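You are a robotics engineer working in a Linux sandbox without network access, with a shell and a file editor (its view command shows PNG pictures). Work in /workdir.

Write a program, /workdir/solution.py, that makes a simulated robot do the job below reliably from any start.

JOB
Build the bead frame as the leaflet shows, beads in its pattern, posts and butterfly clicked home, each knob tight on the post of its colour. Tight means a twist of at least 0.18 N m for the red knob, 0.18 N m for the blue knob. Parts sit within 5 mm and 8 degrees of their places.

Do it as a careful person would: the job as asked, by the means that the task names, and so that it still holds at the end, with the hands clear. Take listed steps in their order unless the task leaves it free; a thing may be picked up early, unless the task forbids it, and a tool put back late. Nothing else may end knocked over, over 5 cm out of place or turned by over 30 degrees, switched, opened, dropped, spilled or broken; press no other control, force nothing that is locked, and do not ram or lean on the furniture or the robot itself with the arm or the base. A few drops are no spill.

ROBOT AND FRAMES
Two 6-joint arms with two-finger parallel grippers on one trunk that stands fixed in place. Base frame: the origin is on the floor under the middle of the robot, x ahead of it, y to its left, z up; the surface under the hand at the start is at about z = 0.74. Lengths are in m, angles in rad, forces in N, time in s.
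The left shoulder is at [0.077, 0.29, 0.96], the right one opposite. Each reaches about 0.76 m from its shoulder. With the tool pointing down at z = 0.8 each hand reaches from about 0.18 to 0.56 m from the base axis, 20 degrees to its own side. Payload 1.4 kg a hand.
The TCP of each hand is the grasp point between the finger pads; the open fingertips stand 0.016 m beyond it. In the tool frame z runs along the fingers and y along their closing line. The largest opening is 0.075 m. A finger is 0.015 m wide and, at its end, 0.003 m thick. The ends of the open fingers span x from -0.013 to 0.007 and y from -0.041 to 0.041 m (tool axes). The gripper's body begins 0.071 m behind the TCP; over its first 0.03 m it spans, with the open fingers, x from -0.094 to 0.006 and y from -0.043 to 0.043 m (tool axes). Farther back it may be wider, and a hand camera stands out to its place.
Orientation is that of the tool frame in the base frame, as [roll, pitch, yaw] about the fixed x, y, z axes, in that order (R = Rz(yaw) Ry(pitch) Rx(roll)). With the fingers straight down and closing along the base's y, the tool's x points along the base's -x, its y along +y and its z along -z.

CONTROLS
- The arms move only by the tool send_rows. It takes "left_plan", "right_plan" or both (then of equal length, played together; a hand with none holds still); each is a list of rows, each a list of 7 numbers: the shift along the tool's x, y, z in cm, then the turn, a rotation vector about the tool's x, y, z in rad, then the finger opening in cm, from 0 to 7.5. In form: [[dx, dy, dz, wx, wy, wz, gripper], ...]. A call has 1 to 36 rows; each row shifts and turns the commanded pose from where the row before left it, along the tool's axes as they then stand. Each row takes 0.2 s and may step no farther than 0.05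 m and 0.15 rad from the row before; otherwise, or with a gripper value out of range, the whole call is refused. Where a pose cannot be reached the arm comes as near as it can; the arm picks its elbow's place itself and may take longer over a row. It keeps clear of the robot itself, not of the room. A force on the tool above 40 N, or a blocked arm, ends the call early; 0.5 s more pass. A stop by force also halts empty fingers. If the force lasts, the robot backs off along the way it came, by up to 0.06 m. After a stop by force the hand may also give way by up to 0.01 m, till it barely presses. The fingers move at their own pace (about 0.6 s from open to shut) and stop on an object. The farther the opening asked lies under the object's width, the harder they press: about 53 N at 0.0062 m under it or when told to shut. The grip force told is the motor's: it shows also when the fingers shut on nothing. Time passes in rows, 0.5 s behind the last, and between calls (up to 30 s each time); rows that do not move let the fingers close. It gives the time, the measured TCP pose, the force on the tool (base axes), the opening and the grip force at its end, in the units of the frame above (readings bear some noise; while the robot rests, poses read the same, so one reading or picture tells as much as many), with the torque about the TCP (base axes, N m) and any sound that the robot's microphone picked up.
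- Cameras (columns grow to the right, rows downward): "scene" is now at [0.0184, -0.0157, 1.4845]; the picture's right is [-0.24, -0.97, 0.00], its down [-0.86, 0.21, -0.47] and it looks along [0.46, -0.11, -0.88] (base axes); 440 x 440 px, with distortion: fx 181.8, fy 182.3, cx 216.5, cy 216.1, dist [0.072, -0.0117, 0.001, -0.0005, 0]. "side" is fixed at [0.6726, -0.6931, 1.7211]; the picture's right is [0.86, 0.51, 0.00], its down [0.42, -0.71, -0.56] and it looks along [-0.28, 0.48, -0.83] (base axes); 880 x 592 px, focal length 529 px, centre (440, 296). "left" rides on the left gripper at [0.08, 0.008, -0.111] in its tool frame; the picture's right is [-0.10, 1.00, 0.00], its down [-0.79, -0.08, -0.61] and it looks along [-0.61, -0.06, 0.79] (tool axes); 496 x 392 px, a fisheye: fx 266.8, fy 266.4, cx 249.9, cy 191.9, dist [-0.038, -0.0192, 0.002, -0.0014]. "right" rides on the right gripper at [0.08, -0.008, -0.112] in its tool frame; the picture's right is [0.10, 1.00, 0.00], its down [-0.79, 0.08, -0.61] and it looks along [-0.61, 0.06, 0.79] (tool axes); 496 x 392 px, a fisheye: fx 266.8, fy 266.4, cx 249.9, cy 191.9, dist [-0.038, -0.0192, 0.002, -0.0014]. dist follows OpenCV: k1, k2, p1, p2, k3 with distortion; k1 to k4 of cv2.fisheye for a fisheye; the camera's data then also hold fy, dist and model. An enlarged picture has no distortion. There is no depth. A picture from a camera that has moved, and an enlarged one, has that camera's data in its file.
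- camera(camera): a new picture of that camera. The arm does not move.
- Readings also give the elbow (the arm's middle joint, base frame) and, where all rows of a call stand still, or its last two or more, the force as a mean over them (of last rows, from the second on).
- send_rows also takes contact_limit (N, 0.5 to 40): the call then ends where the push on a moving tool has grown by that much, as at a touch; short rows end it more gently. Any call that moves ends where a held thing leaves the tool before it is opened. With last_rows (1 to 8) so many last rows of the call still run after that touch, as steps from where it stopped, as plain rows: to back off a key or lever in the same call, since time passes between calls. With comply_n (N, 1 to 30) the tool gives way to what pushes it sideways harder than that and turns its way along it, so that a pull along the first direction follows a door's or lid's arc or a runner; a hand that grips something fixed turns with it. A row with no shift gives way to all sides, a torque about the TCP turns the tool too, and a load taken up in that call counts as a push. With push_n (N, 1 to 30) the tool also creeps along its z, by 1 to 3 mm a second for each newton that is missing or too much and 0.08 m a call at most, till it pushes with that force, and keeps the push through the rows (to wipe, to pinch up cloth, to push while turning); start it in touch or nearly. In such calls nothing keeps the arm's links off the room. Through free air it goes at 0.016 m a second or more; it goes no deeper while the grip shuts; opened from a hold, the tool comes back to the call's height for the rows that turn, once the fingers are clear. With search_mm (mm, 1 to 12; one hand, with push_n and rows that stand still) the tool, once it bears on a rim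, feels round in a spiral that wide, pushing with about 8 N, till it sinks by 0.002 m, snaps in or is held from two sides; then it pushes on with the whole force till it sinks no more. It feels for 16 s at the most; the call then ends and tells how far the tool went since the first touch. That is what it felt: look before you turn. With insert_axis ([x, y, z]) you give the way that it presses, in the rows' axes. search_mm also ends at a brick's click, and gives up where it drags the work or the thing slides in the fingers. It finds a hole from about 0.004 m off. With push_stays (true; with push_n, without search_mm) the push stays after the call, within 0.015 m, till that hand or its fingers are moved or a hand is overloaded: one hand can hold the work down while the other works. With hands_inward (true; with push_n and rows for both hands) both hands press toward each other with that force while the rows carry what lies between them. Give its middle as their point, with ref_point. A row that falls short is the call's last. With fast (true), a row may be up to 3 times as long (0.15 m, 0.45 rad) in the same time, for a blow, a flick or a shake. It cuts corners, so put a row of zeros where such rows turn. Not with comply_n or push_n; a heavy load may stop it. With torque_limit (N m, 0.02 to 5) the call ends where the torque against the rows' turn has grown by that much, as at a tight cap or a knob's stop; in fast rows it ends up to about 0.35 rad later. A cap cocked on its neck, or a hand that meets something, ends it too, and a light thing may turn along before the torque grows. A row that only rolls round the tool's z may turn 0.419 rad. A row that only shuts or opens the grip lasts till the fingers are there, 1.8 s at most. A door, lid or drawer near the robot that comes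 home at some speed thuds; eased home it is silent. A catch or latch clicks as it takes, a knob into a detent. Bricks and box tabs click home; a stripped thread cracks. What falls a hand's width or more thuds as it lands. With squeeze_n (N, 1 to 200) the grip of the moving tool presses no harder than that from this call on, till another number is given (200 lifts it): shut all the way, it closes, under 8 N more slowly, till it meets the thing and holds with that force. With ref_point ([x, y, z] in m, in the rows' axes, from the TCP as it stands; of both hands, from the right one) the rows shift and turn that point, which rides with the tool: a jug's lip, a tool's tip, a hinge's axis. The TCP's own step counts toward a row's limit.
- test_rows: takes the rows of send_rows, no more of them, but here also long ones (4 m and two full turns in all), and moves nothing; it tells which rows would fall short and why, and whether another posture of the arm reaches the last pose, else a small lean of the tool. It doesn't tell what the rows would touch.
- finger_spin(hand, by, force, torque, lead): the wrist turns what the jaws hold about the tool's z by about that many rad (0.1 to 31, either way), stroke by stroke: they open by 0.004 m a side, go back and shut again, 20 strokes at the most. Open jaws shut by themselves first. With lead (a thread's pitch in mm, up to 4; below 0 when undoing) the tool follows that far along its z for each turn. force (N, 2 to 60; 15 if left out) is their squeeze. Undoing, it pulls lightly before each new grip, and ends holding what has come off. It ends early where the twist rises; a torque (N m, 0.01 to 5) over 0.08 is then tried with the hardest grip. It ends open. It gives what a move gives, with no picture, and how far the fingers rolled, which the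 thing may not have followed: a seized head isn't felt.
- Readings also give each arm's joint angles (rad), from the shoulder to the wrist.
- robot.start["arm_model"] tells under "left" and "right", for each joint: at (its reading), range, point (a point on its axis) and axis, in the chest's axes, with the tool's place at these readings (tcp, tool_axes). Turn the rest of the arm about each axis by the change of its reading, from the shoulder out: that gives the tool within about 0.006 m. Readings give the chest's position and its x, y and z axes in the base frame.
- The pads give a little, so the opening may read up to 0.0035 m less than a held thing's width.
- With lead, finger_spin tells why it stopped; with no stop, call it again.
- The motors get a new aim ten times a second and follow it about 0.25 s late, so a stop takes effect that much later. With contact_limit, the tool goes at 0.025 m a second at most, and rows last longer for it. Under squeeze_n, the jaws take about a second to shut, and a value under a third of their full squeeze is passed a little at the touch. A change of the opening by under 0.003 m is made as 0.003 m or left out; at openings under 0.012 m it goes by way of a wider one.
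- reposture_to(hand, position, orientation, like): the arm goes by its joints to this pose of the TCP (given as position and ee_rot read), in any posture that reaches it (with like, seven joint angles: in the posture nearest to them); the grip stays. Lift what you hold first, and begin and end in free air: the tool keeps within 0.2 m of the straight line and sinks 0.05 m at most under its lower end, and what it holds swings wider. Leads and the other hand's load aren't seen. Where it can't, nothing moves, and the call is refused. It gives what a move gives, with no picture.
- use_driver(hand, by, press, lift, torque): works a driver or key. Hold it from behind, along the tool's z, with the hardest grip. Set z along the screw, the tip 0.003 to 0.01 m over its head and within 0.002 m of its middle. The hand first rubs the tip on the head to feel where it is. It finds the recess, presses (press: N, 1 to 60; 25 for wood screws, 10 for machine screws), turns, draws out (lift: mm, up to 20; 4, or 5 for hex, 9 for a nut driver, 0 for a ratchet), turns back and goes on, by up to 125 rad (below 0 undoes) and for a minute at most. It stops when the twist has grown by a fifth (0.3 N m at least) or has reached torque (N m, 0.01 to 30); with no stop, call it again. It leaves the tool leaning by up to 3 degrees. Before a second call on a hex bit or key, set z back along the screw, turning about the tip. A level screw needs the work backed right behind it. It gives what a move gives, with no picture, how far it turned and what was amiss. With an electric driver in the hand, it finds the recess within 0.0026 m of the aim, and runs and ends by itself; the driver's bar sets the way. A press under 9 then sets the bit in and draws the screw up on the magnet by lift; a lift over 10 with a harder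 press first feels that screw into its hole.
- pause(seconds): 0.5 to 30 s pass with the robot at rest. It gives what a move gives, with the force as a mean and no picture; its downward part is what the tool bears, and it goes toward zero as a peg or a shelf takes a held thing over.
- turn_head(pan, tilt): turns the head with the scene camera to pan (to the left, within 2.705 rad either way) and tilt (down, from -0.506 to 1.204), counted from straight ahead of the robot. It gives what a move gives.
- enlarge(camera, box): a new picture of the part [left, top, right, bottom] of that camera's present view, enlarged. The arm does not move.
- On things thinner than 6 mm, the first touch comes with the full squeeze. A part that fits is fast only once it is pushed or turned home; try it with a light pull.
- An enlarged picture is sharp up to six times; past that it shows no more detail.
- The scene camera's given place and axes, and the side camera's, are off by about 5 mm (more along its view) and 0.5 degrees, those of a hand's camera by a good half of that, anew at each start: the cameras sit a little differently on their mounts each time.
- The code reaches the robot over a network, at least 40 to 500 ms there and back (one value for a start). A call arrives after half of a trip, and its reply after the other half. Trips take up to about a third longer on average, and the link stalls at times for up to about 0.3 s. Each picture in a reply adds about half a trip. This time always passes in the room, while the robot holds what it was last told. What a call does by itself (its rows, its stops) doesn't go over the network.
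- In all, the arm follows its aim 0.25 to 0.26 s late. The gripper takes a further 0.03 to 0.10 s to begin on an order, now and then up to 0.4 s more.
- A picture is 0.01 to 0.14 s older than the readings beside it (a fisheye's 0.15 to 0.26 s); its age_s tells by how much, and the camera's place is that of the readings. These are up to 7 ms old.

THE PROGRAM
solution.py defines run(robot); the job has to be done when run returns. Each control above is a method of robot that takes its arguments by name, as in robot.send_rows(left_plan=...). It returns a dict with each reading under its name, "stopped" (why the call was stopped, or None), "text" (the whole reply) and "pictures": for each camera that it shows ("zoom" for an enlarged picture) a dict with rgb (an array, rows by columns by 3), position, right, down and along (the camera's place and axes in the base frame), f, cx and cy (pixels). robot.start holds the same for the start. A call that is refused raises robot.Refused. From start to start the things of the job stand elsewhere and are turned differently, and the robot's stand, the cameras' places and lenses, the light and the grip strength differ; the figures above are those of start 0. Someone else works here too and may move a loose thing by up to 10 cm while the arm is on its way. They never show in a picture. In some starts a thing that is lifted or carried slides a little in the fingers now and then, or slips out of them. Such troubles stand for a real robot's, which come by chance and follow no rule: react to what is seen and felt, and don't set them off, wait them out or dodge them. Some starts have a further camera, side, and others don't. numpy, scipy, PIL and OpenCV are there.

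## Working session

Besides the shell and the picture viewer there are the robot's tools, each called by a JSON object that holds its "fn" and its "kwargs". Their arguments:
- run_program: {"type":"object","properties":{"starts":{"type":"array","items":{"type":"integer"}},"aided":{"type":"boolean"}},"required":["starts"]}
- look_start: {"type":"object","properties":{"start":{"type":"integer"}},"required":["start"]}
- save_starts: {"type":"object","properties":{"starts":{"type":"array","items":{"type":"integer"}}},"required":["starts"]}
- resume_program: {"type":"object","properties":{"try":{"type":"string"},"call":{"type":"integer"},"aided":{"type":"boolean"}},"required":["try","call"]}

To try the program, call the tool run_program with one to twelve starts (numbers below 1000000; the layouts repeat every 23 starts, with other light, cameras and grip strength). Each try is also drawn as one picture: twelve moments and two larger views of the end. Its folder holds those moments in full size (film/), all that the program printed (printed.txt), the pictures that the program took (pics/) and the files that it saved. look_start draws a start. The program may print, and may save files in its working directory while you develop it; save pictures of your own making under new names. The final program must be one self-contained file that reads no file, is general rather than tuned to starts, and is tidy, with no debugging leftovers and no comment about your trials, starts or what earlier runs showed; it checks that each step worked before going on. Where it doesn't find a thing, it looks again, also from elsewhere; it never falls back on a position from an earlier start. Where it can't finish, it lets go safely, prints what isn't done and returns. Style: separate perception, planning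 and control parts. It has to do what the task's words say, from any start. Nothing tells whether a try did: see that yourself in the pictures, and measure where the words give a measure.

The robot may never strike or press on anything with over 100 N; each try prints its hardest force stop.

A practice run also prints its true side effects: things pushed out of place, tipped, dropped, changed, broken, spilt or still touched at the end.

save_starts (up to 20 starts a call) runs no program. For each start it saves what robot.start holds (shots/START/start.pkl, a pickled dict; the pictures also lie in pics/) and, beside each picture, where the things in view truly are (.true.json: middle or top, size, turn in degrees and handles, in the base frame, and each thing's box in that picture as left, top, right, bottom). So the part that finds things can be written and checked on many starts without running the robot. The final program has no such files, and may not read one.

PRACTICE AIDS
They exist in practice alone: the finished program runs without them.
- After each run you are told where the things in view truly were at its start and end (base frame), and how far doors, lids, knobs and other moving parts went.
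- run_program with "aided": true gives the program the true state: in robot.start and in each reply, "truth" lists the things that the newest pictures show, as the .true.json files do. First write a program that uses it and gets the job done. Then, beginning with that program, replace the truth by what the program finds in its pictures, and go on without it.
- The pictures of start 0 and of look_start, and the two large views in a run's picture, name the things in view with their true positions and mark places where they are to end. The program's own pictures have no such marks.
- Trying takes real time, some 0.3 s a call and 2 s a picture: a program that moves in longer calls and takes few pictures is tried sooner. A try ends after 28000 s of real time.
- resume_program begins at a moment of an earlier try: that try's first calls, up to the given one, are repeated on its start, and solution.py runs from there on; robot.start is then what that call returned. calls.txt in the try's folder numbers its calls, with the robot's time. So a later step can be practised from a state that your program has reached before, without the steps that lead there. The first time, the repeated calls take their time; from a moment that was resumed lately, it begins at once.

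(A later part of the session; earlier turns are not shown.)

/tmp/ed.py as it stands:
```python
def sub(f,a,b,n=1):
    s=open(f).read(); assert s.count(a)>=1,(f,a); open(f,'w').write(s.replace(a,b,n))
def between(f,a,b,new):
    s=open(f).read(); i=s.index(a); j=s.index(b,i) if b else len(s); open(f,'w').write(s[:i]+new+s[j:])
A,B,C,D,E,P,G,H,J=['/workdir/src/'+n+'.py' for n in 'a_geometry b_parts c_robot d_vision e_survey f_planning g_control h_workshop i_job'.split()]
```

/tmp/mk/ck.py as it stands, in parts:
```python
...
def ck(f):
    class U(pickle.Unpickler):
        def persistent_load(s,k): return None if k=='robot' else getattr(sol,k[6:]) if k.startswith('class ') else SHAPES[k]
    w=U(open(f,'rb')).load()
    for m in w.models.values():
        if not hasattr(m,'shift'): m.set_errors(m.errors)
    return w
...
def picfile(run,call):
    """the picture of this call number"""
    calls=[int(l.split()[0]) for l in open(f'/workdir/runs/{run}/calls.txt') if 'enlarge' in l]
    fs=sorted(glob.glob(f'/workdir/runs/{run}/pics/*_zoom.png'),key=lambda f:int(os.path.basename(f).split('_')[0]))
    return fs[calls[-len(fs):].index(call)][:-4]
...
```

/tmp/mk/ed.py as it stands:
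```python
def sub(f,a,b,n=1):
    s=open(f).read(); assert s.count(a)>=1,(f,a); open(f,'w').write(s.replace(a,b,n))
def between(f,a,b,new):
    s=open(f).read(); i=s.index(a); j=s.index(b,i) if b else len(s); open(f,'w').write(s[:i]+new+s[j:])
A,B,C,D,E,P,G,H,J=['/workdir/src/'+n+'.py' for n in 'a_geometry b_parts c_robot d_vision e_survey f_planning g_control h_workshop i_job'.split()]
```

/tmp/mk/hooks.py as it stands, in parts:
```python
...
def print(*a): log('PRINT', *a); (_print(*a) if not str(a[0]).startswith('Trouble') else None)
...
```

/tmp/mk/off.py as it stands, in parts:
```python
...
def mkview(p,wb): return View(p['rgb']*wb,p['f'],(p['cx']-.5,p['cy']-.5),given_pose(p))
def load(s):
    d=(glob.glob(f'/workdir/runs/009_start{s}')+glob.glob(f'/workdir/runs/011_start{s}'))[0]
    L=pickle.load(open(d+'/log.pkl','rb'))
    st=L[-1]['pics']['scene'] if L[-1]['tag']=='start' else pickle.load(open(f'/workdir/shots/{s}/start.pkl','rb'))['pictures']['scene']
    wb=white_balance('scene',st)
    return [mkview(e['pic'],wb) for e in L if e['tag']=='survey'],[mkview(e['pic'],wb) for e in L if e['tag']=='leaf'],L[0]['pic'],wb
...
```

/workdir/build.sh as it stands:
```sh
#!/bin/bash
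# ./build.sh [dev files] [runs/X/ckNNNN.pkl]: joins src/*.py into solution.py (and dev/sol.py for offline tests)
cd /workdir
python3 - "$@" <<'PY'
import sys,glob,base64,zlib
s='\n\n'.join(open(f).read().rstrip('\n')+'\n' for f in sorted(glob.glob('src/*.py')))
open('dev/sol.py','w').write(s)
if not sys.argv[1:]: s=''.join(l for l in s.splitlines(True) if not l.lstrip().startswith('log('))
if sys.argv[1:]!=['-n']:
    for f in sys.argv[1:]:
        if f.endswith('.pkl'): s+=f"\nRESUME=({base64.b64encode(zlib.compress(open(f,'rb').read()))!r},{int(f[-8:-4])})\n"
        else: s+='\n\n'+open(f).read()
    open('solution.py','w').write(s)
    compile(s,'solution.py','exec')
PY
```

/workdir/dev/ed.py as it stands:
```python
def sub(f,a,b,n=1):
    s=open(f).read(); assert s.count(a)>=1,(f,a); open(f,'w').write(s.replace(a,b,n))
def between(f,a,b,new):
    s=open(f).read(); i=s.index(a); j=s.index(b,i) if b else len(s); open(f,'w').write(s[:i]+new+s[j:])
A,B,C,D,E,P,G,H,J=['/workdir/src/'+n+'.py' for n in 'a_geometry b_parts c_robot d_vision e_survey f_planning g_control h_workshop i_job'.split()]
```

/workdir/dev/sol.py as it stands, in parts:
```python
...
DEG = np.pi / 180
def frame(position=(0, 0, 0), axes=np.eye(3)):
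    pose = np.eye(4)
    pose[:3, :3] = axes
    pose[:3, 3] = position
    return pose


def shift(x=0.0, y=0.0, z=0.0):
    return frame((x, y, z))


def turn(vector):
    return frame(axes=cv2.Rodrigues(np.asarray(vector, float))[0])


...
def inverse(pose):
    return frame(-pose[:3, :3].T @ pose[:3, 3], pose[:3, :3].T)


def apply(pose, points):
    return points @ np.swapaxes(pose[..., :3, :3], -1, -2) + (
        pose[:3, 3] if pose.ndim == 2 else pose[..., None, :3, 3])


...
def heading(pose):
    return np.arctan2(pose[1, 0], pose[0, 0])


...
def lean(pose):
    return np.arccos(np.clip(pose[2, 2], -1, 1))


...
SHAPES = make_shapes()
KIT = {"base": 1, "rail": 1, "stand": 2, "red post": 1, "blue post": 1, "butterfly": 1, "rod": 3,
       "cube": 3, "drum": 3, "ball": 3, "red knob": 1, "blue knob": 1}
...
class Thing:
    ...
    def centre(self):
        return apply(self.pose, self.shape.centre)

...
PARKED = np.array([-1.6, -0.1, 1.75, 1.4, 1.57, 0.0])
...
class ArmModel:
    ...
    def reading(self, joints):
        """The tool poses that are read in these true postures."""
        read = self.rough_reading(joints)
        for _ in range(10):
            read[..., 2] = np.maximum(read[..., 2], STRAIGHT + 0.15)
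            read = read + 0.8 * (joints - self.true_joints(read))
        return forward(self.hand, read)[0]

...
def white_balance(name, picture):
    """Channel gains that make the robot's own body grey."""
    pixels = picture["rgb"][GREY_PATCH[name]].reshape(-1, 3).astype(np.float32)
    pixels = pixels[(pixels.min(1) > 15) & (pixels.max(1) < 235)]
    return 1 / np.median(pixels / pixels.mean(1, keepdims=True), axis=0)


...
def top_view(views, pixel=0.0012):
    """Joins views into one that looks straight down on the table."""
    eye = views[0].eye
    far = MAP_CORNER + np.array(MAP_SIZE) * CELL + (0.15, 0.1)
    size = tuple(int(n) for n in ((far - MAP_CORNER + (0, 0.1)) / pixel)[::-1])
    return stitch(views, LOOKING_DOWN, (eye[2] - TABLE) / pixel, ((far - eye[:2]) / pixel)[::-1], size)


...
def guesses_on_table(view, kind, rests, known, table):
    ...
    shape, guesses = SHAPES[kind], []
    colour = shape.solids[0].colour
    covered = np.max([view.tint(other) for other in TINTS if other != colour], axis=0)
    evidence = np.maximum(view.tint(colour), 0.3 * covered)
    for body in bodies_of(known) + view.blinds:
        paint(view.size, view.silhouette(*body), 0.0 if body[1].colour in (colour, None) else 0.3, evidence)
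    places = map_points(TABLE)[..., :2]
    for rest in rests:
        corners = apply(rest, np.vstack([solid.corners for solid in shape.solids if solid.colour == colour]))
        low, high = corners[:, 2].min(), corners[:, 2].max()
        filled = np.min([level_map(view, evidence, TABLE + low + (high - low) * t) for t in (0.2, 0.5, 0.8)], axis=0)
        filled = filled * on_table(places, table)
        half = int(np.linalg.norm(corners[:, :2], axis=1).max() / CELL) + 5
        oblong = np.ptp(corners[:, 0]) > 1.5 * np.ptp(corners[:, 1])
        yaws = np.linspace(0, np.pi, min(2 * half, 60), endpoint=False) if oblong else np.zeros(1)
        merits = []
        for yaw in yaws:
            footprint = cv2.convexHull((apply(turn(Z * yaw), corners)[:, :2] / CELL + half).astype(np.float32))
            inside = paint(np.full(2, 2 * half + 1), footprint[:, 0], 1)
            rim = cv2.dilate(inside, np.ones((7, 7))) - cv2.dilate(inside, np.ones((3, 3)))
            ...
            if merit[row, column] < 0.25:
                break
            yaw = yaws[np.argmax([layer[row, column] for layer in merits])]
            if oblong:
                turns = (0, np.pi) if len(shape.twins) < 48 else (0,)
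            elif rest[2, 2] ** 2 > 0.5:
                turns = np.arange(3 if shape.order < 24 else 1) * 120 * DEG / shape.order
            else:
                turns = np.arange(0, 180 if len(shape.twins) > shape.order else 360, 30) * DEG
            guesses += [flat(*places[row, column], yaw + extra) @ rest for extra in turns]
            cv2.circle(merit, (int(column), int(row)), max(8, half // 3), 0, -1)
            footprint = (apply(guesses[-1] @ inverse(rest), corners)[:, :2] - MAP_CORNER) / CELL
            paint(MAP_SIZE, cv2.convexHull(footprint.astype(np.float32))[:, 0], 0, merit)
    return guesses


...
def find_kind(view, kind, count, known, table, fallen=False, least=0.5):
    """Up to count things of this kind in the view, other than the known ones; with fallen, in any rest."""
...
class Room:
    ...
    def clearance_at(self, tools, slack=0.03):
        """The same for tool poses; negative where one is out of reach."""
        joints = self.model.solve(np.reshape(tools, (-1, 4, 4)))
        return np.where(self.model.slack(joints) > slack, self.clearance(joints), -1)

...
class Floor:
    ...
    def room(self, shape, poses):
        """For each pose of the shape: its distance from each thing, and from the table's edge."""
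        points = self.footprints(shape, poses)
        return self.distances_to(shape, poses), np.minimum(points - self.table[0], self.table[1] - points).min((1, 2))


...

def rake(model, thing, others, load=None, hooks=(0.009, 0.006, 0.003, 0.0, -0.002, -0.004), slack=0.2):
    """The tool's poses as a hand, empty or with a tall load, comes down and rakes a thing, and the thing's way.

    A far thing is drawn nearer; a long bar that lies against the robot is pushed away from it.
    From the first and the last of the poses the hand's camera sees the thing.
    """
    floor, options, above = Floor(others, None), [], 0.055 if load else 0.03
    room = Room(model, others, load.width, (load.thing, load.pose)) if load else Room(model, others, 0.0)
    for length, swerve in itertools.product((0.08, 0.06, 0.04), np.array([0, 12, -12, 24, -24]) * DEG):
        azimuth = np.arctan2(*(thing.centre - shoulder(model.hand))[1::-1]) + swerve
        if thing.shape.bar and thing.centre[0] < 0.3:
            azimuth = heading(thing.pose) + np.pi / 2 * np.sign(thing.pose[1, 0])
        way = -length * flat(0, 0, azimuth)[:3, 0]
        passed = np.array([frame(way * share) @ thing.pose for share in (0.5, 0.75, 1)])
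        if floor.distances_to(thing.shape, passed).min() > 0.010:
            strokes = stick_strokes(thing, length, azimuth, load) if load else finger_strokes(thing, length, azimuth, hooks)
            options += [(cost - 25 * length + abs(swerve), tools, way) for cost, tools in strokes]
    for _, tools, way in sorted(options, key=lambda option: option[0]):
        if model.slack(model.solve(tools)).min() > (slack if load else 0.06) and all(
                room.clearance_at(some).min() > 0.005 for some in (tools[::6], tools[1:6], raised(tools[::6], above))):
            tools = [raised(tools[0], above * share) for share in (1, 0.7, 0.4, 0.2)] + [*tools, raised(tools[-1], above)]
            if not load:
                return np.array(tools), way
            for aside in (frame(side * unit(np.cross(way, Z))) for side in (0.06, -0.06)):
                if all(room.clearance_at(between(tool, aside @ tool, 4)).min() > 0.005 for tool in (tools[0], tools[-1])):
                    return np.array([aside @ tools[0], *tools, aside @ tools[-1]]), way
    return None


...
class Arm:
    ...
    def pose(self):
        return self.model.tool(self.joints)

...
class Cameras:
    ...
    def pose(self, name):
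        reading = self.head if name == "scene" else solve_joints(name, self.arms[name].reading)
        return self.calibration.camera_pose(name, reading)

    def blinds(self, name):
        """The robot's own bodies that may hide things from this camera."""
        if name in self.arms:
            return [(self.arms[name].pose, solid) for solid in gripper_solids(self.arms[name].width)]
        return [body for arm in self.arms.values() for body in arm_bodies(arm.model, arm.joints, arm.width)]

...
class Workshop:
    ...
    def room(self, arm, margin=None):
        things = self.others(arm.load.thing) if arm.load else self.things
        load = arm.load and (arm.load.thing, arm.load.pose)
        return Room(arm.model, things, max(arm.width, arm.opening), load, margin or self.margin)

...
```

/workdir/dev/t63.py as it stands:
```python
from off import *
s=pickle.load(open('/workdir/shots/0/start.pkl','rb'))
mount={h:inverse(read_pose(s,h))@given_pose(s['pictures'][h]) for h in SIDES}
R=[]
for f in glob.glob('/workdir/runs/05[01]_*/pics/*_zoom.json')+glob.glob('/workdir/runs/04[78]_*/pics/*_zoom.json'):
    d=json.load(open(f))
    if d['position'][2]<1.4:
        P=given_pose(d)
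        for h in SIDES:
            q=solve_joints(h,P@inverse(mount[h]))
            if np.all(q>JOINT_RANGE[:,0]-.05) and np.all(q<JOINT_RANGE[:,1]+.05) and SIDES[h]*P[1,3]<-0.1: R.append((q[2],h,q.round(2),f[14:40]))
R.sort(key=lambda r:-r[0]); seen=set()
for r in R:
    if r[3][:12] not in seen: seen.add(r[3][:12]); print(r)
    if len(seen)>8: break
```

View /tmp/m2.png

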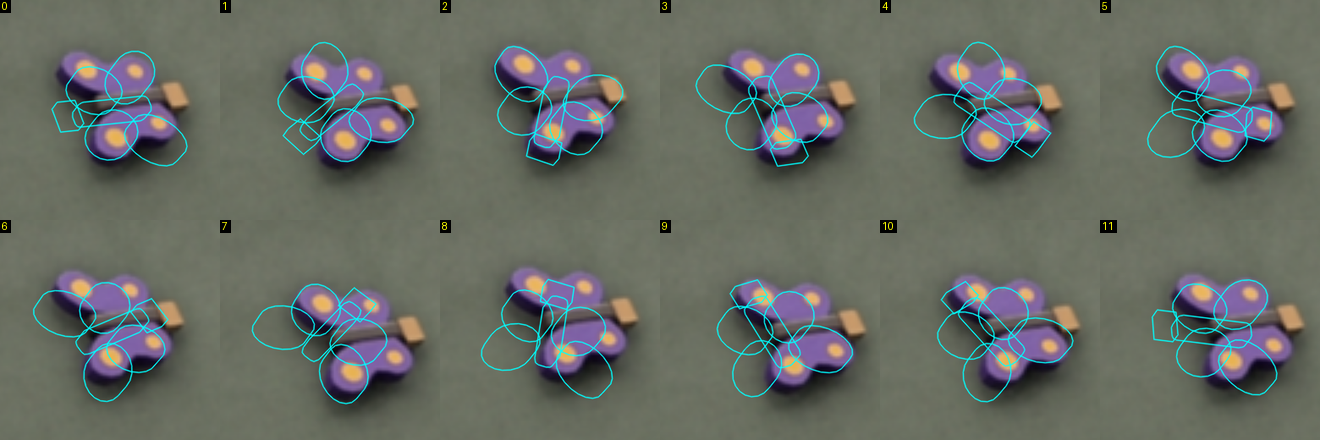

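View /tmp/m1.png

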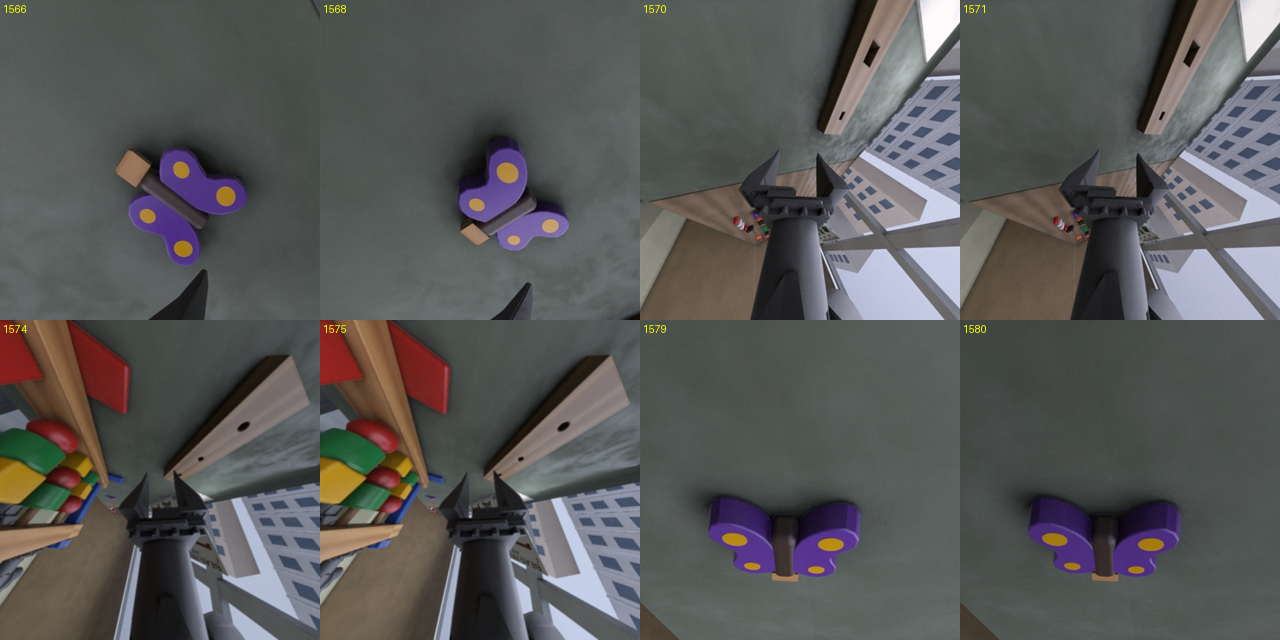

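```bash
cd /workdir/dev && cat > t61.py <<'E'
from off import *
from PIL import Image
run='/workdir/runs/056_start252/pics/'
def pic(n,kind='zoom'):
    d=json.load(open(f'{run}{n:03d}_{kind}.json'));d['rgb']=np.array(Image.open(f'{run}{n:03d}_{kind}.png').convert('RGB'));return d
wb=white_balance('scene',pic(0,'scene'));wr=white_balance('right',pic(0,'right'))
top=top_view([mkview(pic(n),wb) for n in range(1530,1538)]);table=np.array([[.15,-.9],[.9,.4]])
sh=SHAPES['butterfly'];c=np.array([0.362,-0.43,0]);ims=[]
for name,v in [('top',top)]+[(n,mkview(pic(n),wr)) for n in (1525,1566,1568,1579)]:
    p0=v.pose.copy();out=[]
    for a in range(0,360,47):
        M=frame(c)@turn(Z*a*DEG)@frame(-c);v.pose=M@p0
        if hasattr(v,'eye') and not isinstance(getattr(type(v),'eye',None),property): v.eye=v.pose[:3,3]
        f=find_kind(v,'butterfly',1,[],table,True,0.1)
        out.append(f'{f[0].merit:.2f}/{lean(f[0].pose)/DEG:.0f}/{(heading(f[0].pose)/DEG-a)%180:.0f}' if f else '-')
    print(name,*out)
E
PYTHONPATH=.:$PYTHONPATH python3 t61.py
cat > /tmp/e3.py <<'E'
from ed import *
sub(E, '''        corners = apply(rest, np.vstack([solid.corners for solid in shape.solids if solid.colour == colour]))
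        low, high''', '''        corners = apply(rest, np.vstack([solid.corners for solid in shape.solids if solid.colour == colour]))
        centring = shift(*-(corners.min(0) + corners.max(0))[:2] / 2)
        rest, corners = centring @ rest, apply(centring, corners)
        low, high''')
E
PYTHONPATH=.:$PYTHONPATH python3 /tmp/e3.py; (cd ..; ./build.sh -n); echo; PYTHONPATH=.:$PYTHONPATH python3 t61.py
PYTHONPATH=.:$PYTHONPATH python3 - <<'E'
from off import *
for k,s in SHAPES.items():
    if k in KIT:
        col=s.solids[0].colour
        print(k,[((lambda c:((c.min(0)+c.max(0))[:2]/2*1000).round(1).tolist())(apply(r,np.vstack([x.corners for x in s.solids if x.colour==col])))) for r in s.rests])
E
```

```text
top 0.32/90/15 0.73/90/0 0.73/90/180 0.75/90/0 0.75/90/180 0.74/90/180 0.73/90/0 0.33/90/36
1525 0.20/90/67 0.54/90/176 0.20/90/74 0.34/0/24 0.79/90/178 0.34/0/24 0.79/90/178 0.54/90/176
1566 - 0.61/90/178 0.63/90/177 0.35/90/8 0.64/90/177 0.17/90/95 0.63/90/177 0.26/0/84
1568 0.27/90/177 0.34/90/12 0.74/90/179 0.19/90/93 0.73/90/179 0.25/90/108 0.74/90/179 0.30/90/28
1579 0.51/90/1 0.43/90/142 0.43/90/16 0.43/90/16 0.94/90/178 0.88/90/179 0.94/90/178 0.45/90/32

top 0.74/90/180 0.75/90/180 0.75/90/180 0.75/90/0 0.74/90/180 0.75/90/0 0.75/90/180 0.75/90/0
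1525 0.79/90/178 0.79/90/178 0.79/90/178 0.79/90/178 0.79/90/178 0.79/90/178 0.79/90/178 0.79/90/178
1566 0.62/90/177 0.64/90/177 0.63/90/177 0.38/90/5 0.62/90/177 0.62/90/177 0.64/90/177 0.63/90/177
1568 0.74/90/179 0.73/90/179 0.74/90/179 0.38/90/4 0.73/90/179 0.29/90/15 0.73/90/179 0.32/90/11
1579 0.96/90/178 0.44/90/16 0.95/90/178 0.95/90/178 0.95/90/178 0.95/90/178 0.96/90/178 0.96/90/178
base [[0.0, 0.0]]
stand [[0.0, 0.0]]
rail [[0.0, 0.0], [0.0, 0.0], [0.0, -0.0]]
rod [[0.0, 0.0]]
ball [[0.0, 0.0], [0.0, 0.0]]
drum [[0.0, 0.0], [0.0, 0.0]]
cube [[0.0, 0.0], [0.0, 0.0]]
butterfly [[0.0, 0.0], [0.0, -6.0]]
red post [[0.0, 0.0], [-14.0, 0.0]]
red knob [[0.0, 0.0], [0.0, -0.0], [0.0, 0.0]]
blue post [[0.0, 0.0], [-14.0, 0.0]]
blue knob [[0.0, 0.0], [0.0, -0.0], [0.0, 0.0]]
```

```bash
cd /workdir/dev && grep -l "144" t*.py | head; for f in $(grep -l "start144" t*.py | head -2); do echo "== $f"; cut -c1-240 $f | head -30; done
```

```text
t2.py
t56.py
t57.py
== t56.py
from ck import *
run='043_start144'
ims=[]
for c in (1055,1056,1082,1086):
    try: ims.append(np.array(Image.open(picfile(run,c)+'.png').convert('RGB')))
    except Exception as e: print(c,e)
t=np.array(Image.open(f'/workdir/runs/{run}/t1050_top.jpg')); ims.append(t[200:500,750:1050])
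t=np.array(Image.open(f'/workdir/runs/{run}/t1256_top.jpg')); ims.append(t[300:600,600:900])
mont(ims,cols=3,h=400)
== t57.py
from ck import *
run='043_start144'
fs=sorted(f for f in os.listdir(f'/workdir/runs/{run}') if f.startswith('ck'))
w=ck(f'/workdir/runs/{run}/'+fs[-1])
for a in w.arms.values(): a.reading=a.model.reading(PARKED.copy())
ims=[]
for last in (1050,1256):
    vs=[]
    for c in range(last-7,last+1):
        v=pic(w,picfile(run,c),'scene'); v.blinds=w.cameras.blinds('scene'); vs.append(v)
    top=top_view(vs); known=[t for t in w.things if t.kind not in('red post','rail')]
    K=find_kind(top,'red post',1,known,w.table,True); K+=find_kind(top,'rail',1,known,w.table,True)
    t=K[0]; print([(k.merit,lean(k.pose)) for k in K],[colour_match(top,Thing(t.kind,p),bodies_of(known),t.shape.ends) for p in (t.pose,t.pose@t.shape.reversal)])
    c=top.pixels(t.centre[None])[0].astype(int); ims.append(draw(top,K)[c[1]-150:c[1]+150,c[0]-150:c[0]+150])
mont(ims,cols=2,h=400)
```

```bash
cd /workdir/dev && cat > t62.py <<'E'
from ck import *
run='043_start144'
fs=sorted(f for f in os.listdir(f'/workdir/runs/{run}') if f.startswith('ck'))
w=ck(f'/workdir/runs/{run}/'+fs[-1])
for a in w.arms.values(): a.reading=a.model.reading(PARKED.copy())
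for last in (1050,1256):
    vs=[]
    for c in range(last-7,last+1):
        v=pic(w,picfile(run,c),'scene'); v.blinds=w.cameras.blinds('scene'); vs.append(v)
    top=top_view(vs); known=[t for t in w.things if t.kind not in('red post','rail')]
    K=find_kind(top,'red post',1,known,w.table,True)
    print([(round(k.merit,2),round(lean(k.pose),2),k.centre.round(4),k.pose[:3,2].round(2)) for k in K])
E
PYTHONPATH=.:$PYTHONPATH python3 t62.py; cp sol.py /tmp/sol_new.py; python3 - <<'E'
import glob
open('/workdir/dev/sol.py','w').write('\n\n'.join(open(f).read().rstrip('\n')+'\n' for f in sorted(glob.glob('/tmp/src_056/*.py'))))
E
PYTHONPATH=.:$PYTHONPATH python3 t62.py; cp /tmp/sol_new.py sol.py; grep -n "def reach" -A5 ../src/d_vision.py; grep -n "^def fit_outline" -A50 ../src/d_vision.py
```

```text
[(np.float64(0.98), np.float64(1.57), array([ 0.5325, -0.2346,  0.753 ]), array([-0.86,  0.51, -0.  ]))]
[(np.float64(1.0), np.float64(1.57), array([ 0.4579, -0.0971,  0.753 ]), array([-0.36, -0.93, -0.  ]))]
[(np.float64(0.95), np.float64(1.57), array([ 0.5482, -0.244 ,  0.753 ]), array([-0.86,  0.51, -0.  ]))]
[(np.float64(1.0), np.float64(1.57), array([ 0.458, -0.097,  0.753]), array([-0.36, -0.93, -0.  ]))]
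85:    def reach(self, pose):
86-        """How many pixels from a guessed outline to look for its edges."""
87-        return np.clip(0.003 * self.focal / np.linalg.norm(pose[:3, 3] - self.eye), 4, 16)
88-
89-    def tint(self, colour):
90-        if colour not in self.tints:
255:def fit_outline(views, solids, pose, doubt, others=(), reach=6.0, start=None):
256-    """Refines the pose of solids that is known to within doubt (see spread), from their edges in the views.
257-
258-    Further unknowns for each view let the whole outline swell or shrink a little, as blur and shading make it, and shift
259-    within the view's play.
260-    """
261-    prior, pose = pose, pose if start is None else start
262-    amount = np.r_[np.linalg.lstsq(doubt, difference(pose, prior), rcond=None)[0], np.zeros(3 * len(views))]
263-    corners = apply(pose, np.vstack([solid.bounds for solid in solids]))
264-    blockers = [view.near(list(others) + view.blinds, corners, 3 * reach) for view in views]
265-    for reach in [reach * 0.6 ** i for i in range(12) if reach * 0.6 ** i > 1.6] + [1.5, 1.2]:
266-        rows = [np.zeros((0, len(amount) + 4))]
267-        for k, view in enumerate(views):
268-            points, pixels, normals, colours, sheens = outline(view, [(pose, solid) for solid in solids], blockers[k])
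269-            if len(points) >= 6:
270-                scale = view.focal / view.local(points)[:, 2].mean()
271-                own = np.c_[np.full(len(points), np.hypot(0.25, 0.00022 * scale)), normals * view.play * scale]
272-                own = np.kron(np.eye(len(views))[k], own)
273-                offsets, worth = nearest_edges(
274-                    view, pixels + normals * (own @ amount[6:, None]), normals, colours, sheens, reach)
275-                slopes = np.einsum("ni,nij->nj", normals, view.slopes(points, pose[:3, 3]))
276-                share = min(1, 20 / max(worth @ np.isfinite(offsets), 1))
277-                rows.append(np.c_[slopes, own, np.tile((scale, share), (len(points), 1)), worth, offsets])
278-        rows = np.vstack(rows)
279-        slopes, (scales, shares, worth, offsets) = rows[:, :-4], rows[:, -4:].T
280-        if np.isfinite(offsets).sum() < 6:
281-            return Fit(pose, worth.sum())
282-        offsets, effects = np.nan_to_num(offsets, nan=1e6), np.c_[slopes[:, :6] @ doubt, slopes[:, 6:]]
283-        trust, step = shares * worth ** 2 / ((0.25 * reach) ** 2 + (0.0001 * scales) ** 2), np.zeros(len(amount))
284-        for i in range(6):
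285-            errors = offsets - effects @ step
286-            weights = trust / (1 + (errors / (reach * max(0.5, 2 - i / 2) + 0.0001 * scales)) ** 2) ** 2
287-            normal = effects.T @ (effects * weights[:, None]) + np.eye(len(amount))
288-            step = np.linalg.solve(normal, effects.T @ (weights * offsets) - amount)
289-        amount = amount + step
290-        pose = nudged(prior, doubt @ amount[:6])
291-    whole = slopes.T @ (slopes * weights[:, None])
292-    information = whole[:6, :6] - whole[:6, 6:] @ np.linalg.solve(whole[6:, 6:] + np.eye(3 * len(views)), whole[6:, :6])
293-    on_edge, swollen = np.abs(errors) < 1.0 + 0.0004 * scales, 0.17 * max(0, np.abs(amount[6::3]).max() - 2.2)
294-    normal = effects.T @ (effects * trust[:, None]) + np.eye(len(amount))
295-    say = trust * (effects * np.linalg.solve(normal, effects.T).T).sum(1)
296-    loose = eigh(effects.T @ (effects * (trust * ~on_edge)[:, None]), normal)[1][:, -1]
297-    return Fit(pose, worth.sum(), worth @ on_edge / worth.sum() - swollen, say @ on_edge / say.sum() - swollen, information,
298-               doubt @ loose[:6] / max(np.abs(effects @ loose).max(), 1e-6))
299-
300-
301-def paint(size, polygon, value, image=None):
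302-    image = np.zeros(tuple(size[::-1]), np.float32) if image is None else image
303-    return cv2.fillConvexPoly(image, np.round(np.clip(polygon, -9000, 9000) * 8).astype(np.int32), value, cv2.LINE_8, 3)
304-
305-
```

```bash
cd /workdir/dev && grep -n "reversal" ../src/b_parts.py; sed -e 's/^    t=K\[0\].*/    t=K[0]/' -e 's/ims.append(draw(top,K)\[c\[1\]-150:c\[1\]+150,c\[0\]-150:c\[0\]+150\])/ims.append(draw(top,K[:1],2)[2*c[1]-240:2*c[1]+240,2*c[0]-240:2*c[0]+240])/' t57.py > t63.py; PYTHONPATH=.:$PYTHONPATH python3 t63.py
```

```text
22:    ends: solids whose colours alone tell its pose from the same turned by reversal.
26:                 marks=(), ends=(), reversal=None):
28:        self.ends, self.reversal = ends, reversal
67:                 reversal=shift(z=TENON + POST_TOP) @ turn(X * np.pi))
105:                      pinches=along_bar((0, -0.03, 0.03, -0.06, 0.06), 0.033, 0.05), ends=feet, reversal=turn(Z * np.pi)),
```

View /tmp/m1.png

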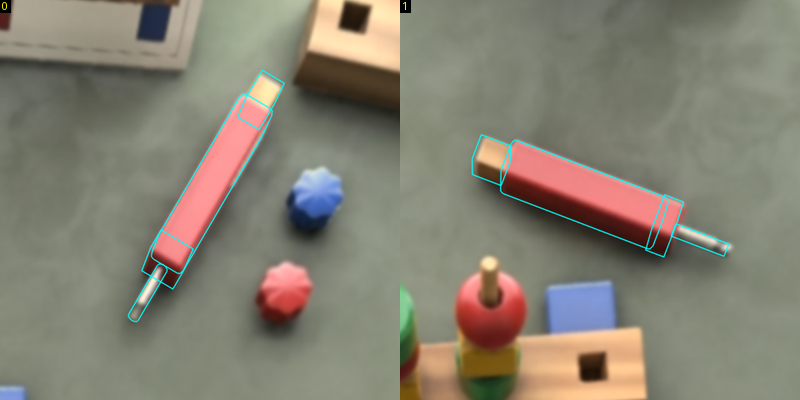

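```bash
cd /workdir/dev && cat > /tmp/e4.py <<'E'
from ed import *
sub(E, "turns = np.arange(0, 180 if len(shape.twins) > shape.order else 360, 30) * DEG", "turns = np.arange(0, 180 if len(shape.twins) > shape.order else 360, 20) * DEG")
sub(P, '''def rake(model, thing, others''', '''def in_sight(model, tool, point):
    """Whether the point lies within the picture of the hand's camera."""
    right, down, ahead = apply(inverse(tool @ model.mount), point)
    return np.arctan2(abs(right), ahead) < 52 * DEG and np.arctan2(abs(down), ahead) < 42 * DEG


def rake(model, thing, others''')
sub(P, '''                if all(room.clearance_at(between(tool, aside @ tool, 4)).min() > 0.005 for tool in (tools[0], tools[-1])):
''', '''                if in_sight(model, aside @ tools[0], thing.centre) and all(
                        room.clearance_at(between(tool, aside @ tool, 4)).min() > 0.005 for tool in (tools[0], tools[-1])):
''')
E
PYTHONPATH=.:$PYTHONPATH python3 /tmp/e4.py; (cd ..; ./build.sh -n); time PYTHONPATH=.:$PYTHONPATH python3 t61.py; python3 - <<'E'
import json,numpy as np
for n,k in ((869,(0.76,-0.36,0.75)),):
    d=json.load(open(f'/workdir/runs/056_start245/pics/{n}_zoom.json'));print({k:v for k,v in d.items()})
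E
(PYTHONPATH=.:$PYTHONPATH timeout 560 python3 mock.py -r 1 4 9 11 15 > /tmp/ma.txt 2>&1 & PYTHONPATH=.:$PYTHONPATH timeout 560 python3 mock.py -r 5 12 17 19 21 > /tmp/mb.txt 2>&1; wait; cat /tmp/ma.txt /tmp/mb.txt)
```

```text
top 0.74/90/180 0.76/90/180 0.75/90/180 0.74/90/0 0.74/90/0 0.75/90/0 0.75/90/180 0.74/90/180
1525 0.79/90/178 0.79/90/178 0.79/90/178 0.79/90/178 0.79/90/178 0.79/90/178 0.79/90/178 0.79/90/178
1566 0.64/90/177 0.63/90/177 0.64/90/177 0.63/90/177 0.63/90/177 0.63/90/177 0.63/90/177 0.63/90/177
1568 0.74/90/179 0.74/90/179 0.74/90/179 0.45/90/3 0.73/90/179 0.37/90/173 0.73/90/179 0.34/90/14
1579 0.96/90/178 0.96/90/178 0.96/90/178 0.95/90/178 0.95/90/178 0.95/90/178 0.96/90/178 0.95/90/178
{'position': [0.5861, -0.4451, 0.9199], 'right': [0.0909, 0.995, -0.0424], 'down': [-0.0932, 0.0509, 0.9944], 'along': [0.9915, -0.0864, 0.0974], 'f': 769.8, 'cx': -129.2, 'cy': 833.9, 'age_s': 0.241}
1 OK [11, 10] site(0.34,0.02,90) moves 5 ['DRAG drum r0.699', '(blind base sight)'] 39s
4 OK [0, 21] site(0.33,-0.01,90) moves 5 ['(blind rod find_again)'] 35s
9 OK [-8, 8] site(0.34,0.01,-90) moves 6 ['DRAG cube r0.729'] 43s
11 OK [-12, -2] site(0.34,0.02,-90) moves 7 ['DRAG drum r0.700', 'DRAG red knob r0.724'] 44s
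15 OK [-11, -15] site(0.33,0.01,90) moves 7 ['DRAG blue knob r0.723 x3', '(blind base sight)', 'DRAG blue knob r0.684'] 49s
5 OK [10, 0] site(0.33,0.01,-90) moves 5 [] 41s
12 OK [19, -12] site(0.34,-0.02,90) moves 5 [] 36s
17 OK [7, -2] site(0.33,-0.04,-90) moves 5 [] 39s
19 OK [-14, 17] site(0.33,0.07,-90) moves 8 ['DRAG cube r0.684'] 43s
21 OK [20, -5] site(0.34,0.02,90) moves 7 ['(blind base sight)'] 38s
real	0m51.106s
user	0m51.195s
sys	0m0.269s
```

```bash
cd /workdir && ./build.sh && awk 'length>126' solution.py | wc -l && diff /tmp/clean_056.py solution.py; cp solution.py /tmp/clean_057.py && rm -rf /tmp/src_057 && cp -r src /tmp/src_057
```

```text
0
1014a1015,1016
>         centring = shift(*-(corners.min(0) + corners.max(0))[:2] / 2)
>         rest, corners = centring @ rest, apply(centring, corners)
1038c1040
<                 turns = np.arange(0, 180 if len(shape.twins) > shape.order else 360, 30) * DEG
---
>                 turns = np.arange(0, 180 if len(shape.twins) > shape.order else 360, 20) * DEG
1774a1777,1782
> def in_sight(model, tool, point):
>     """Whether the point lies within the picture of the hand's camera."""
>     right, down, ahead = apply(inverse(tool @ model.mount), point)
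>     return np.arctan2(abs(right), ahead) < 52 * DEG and np.arctan2(abs(down), ahead) < 42 * DEG
> 
> 
1799c1807,1808
<                 if all(room.clearance_at(between(tool, aside @ tool, 4)).min() > 0.005 for tool in (tools[0], tools[-1])):
---
>                 if in_sight(model, aside @ tools[0], thing.centre) and all(
>                         room.clearance_at(between(tool, aside @ tool, 4)).min() > 0.005 for tool in (tools[0], tools[-1])):
```

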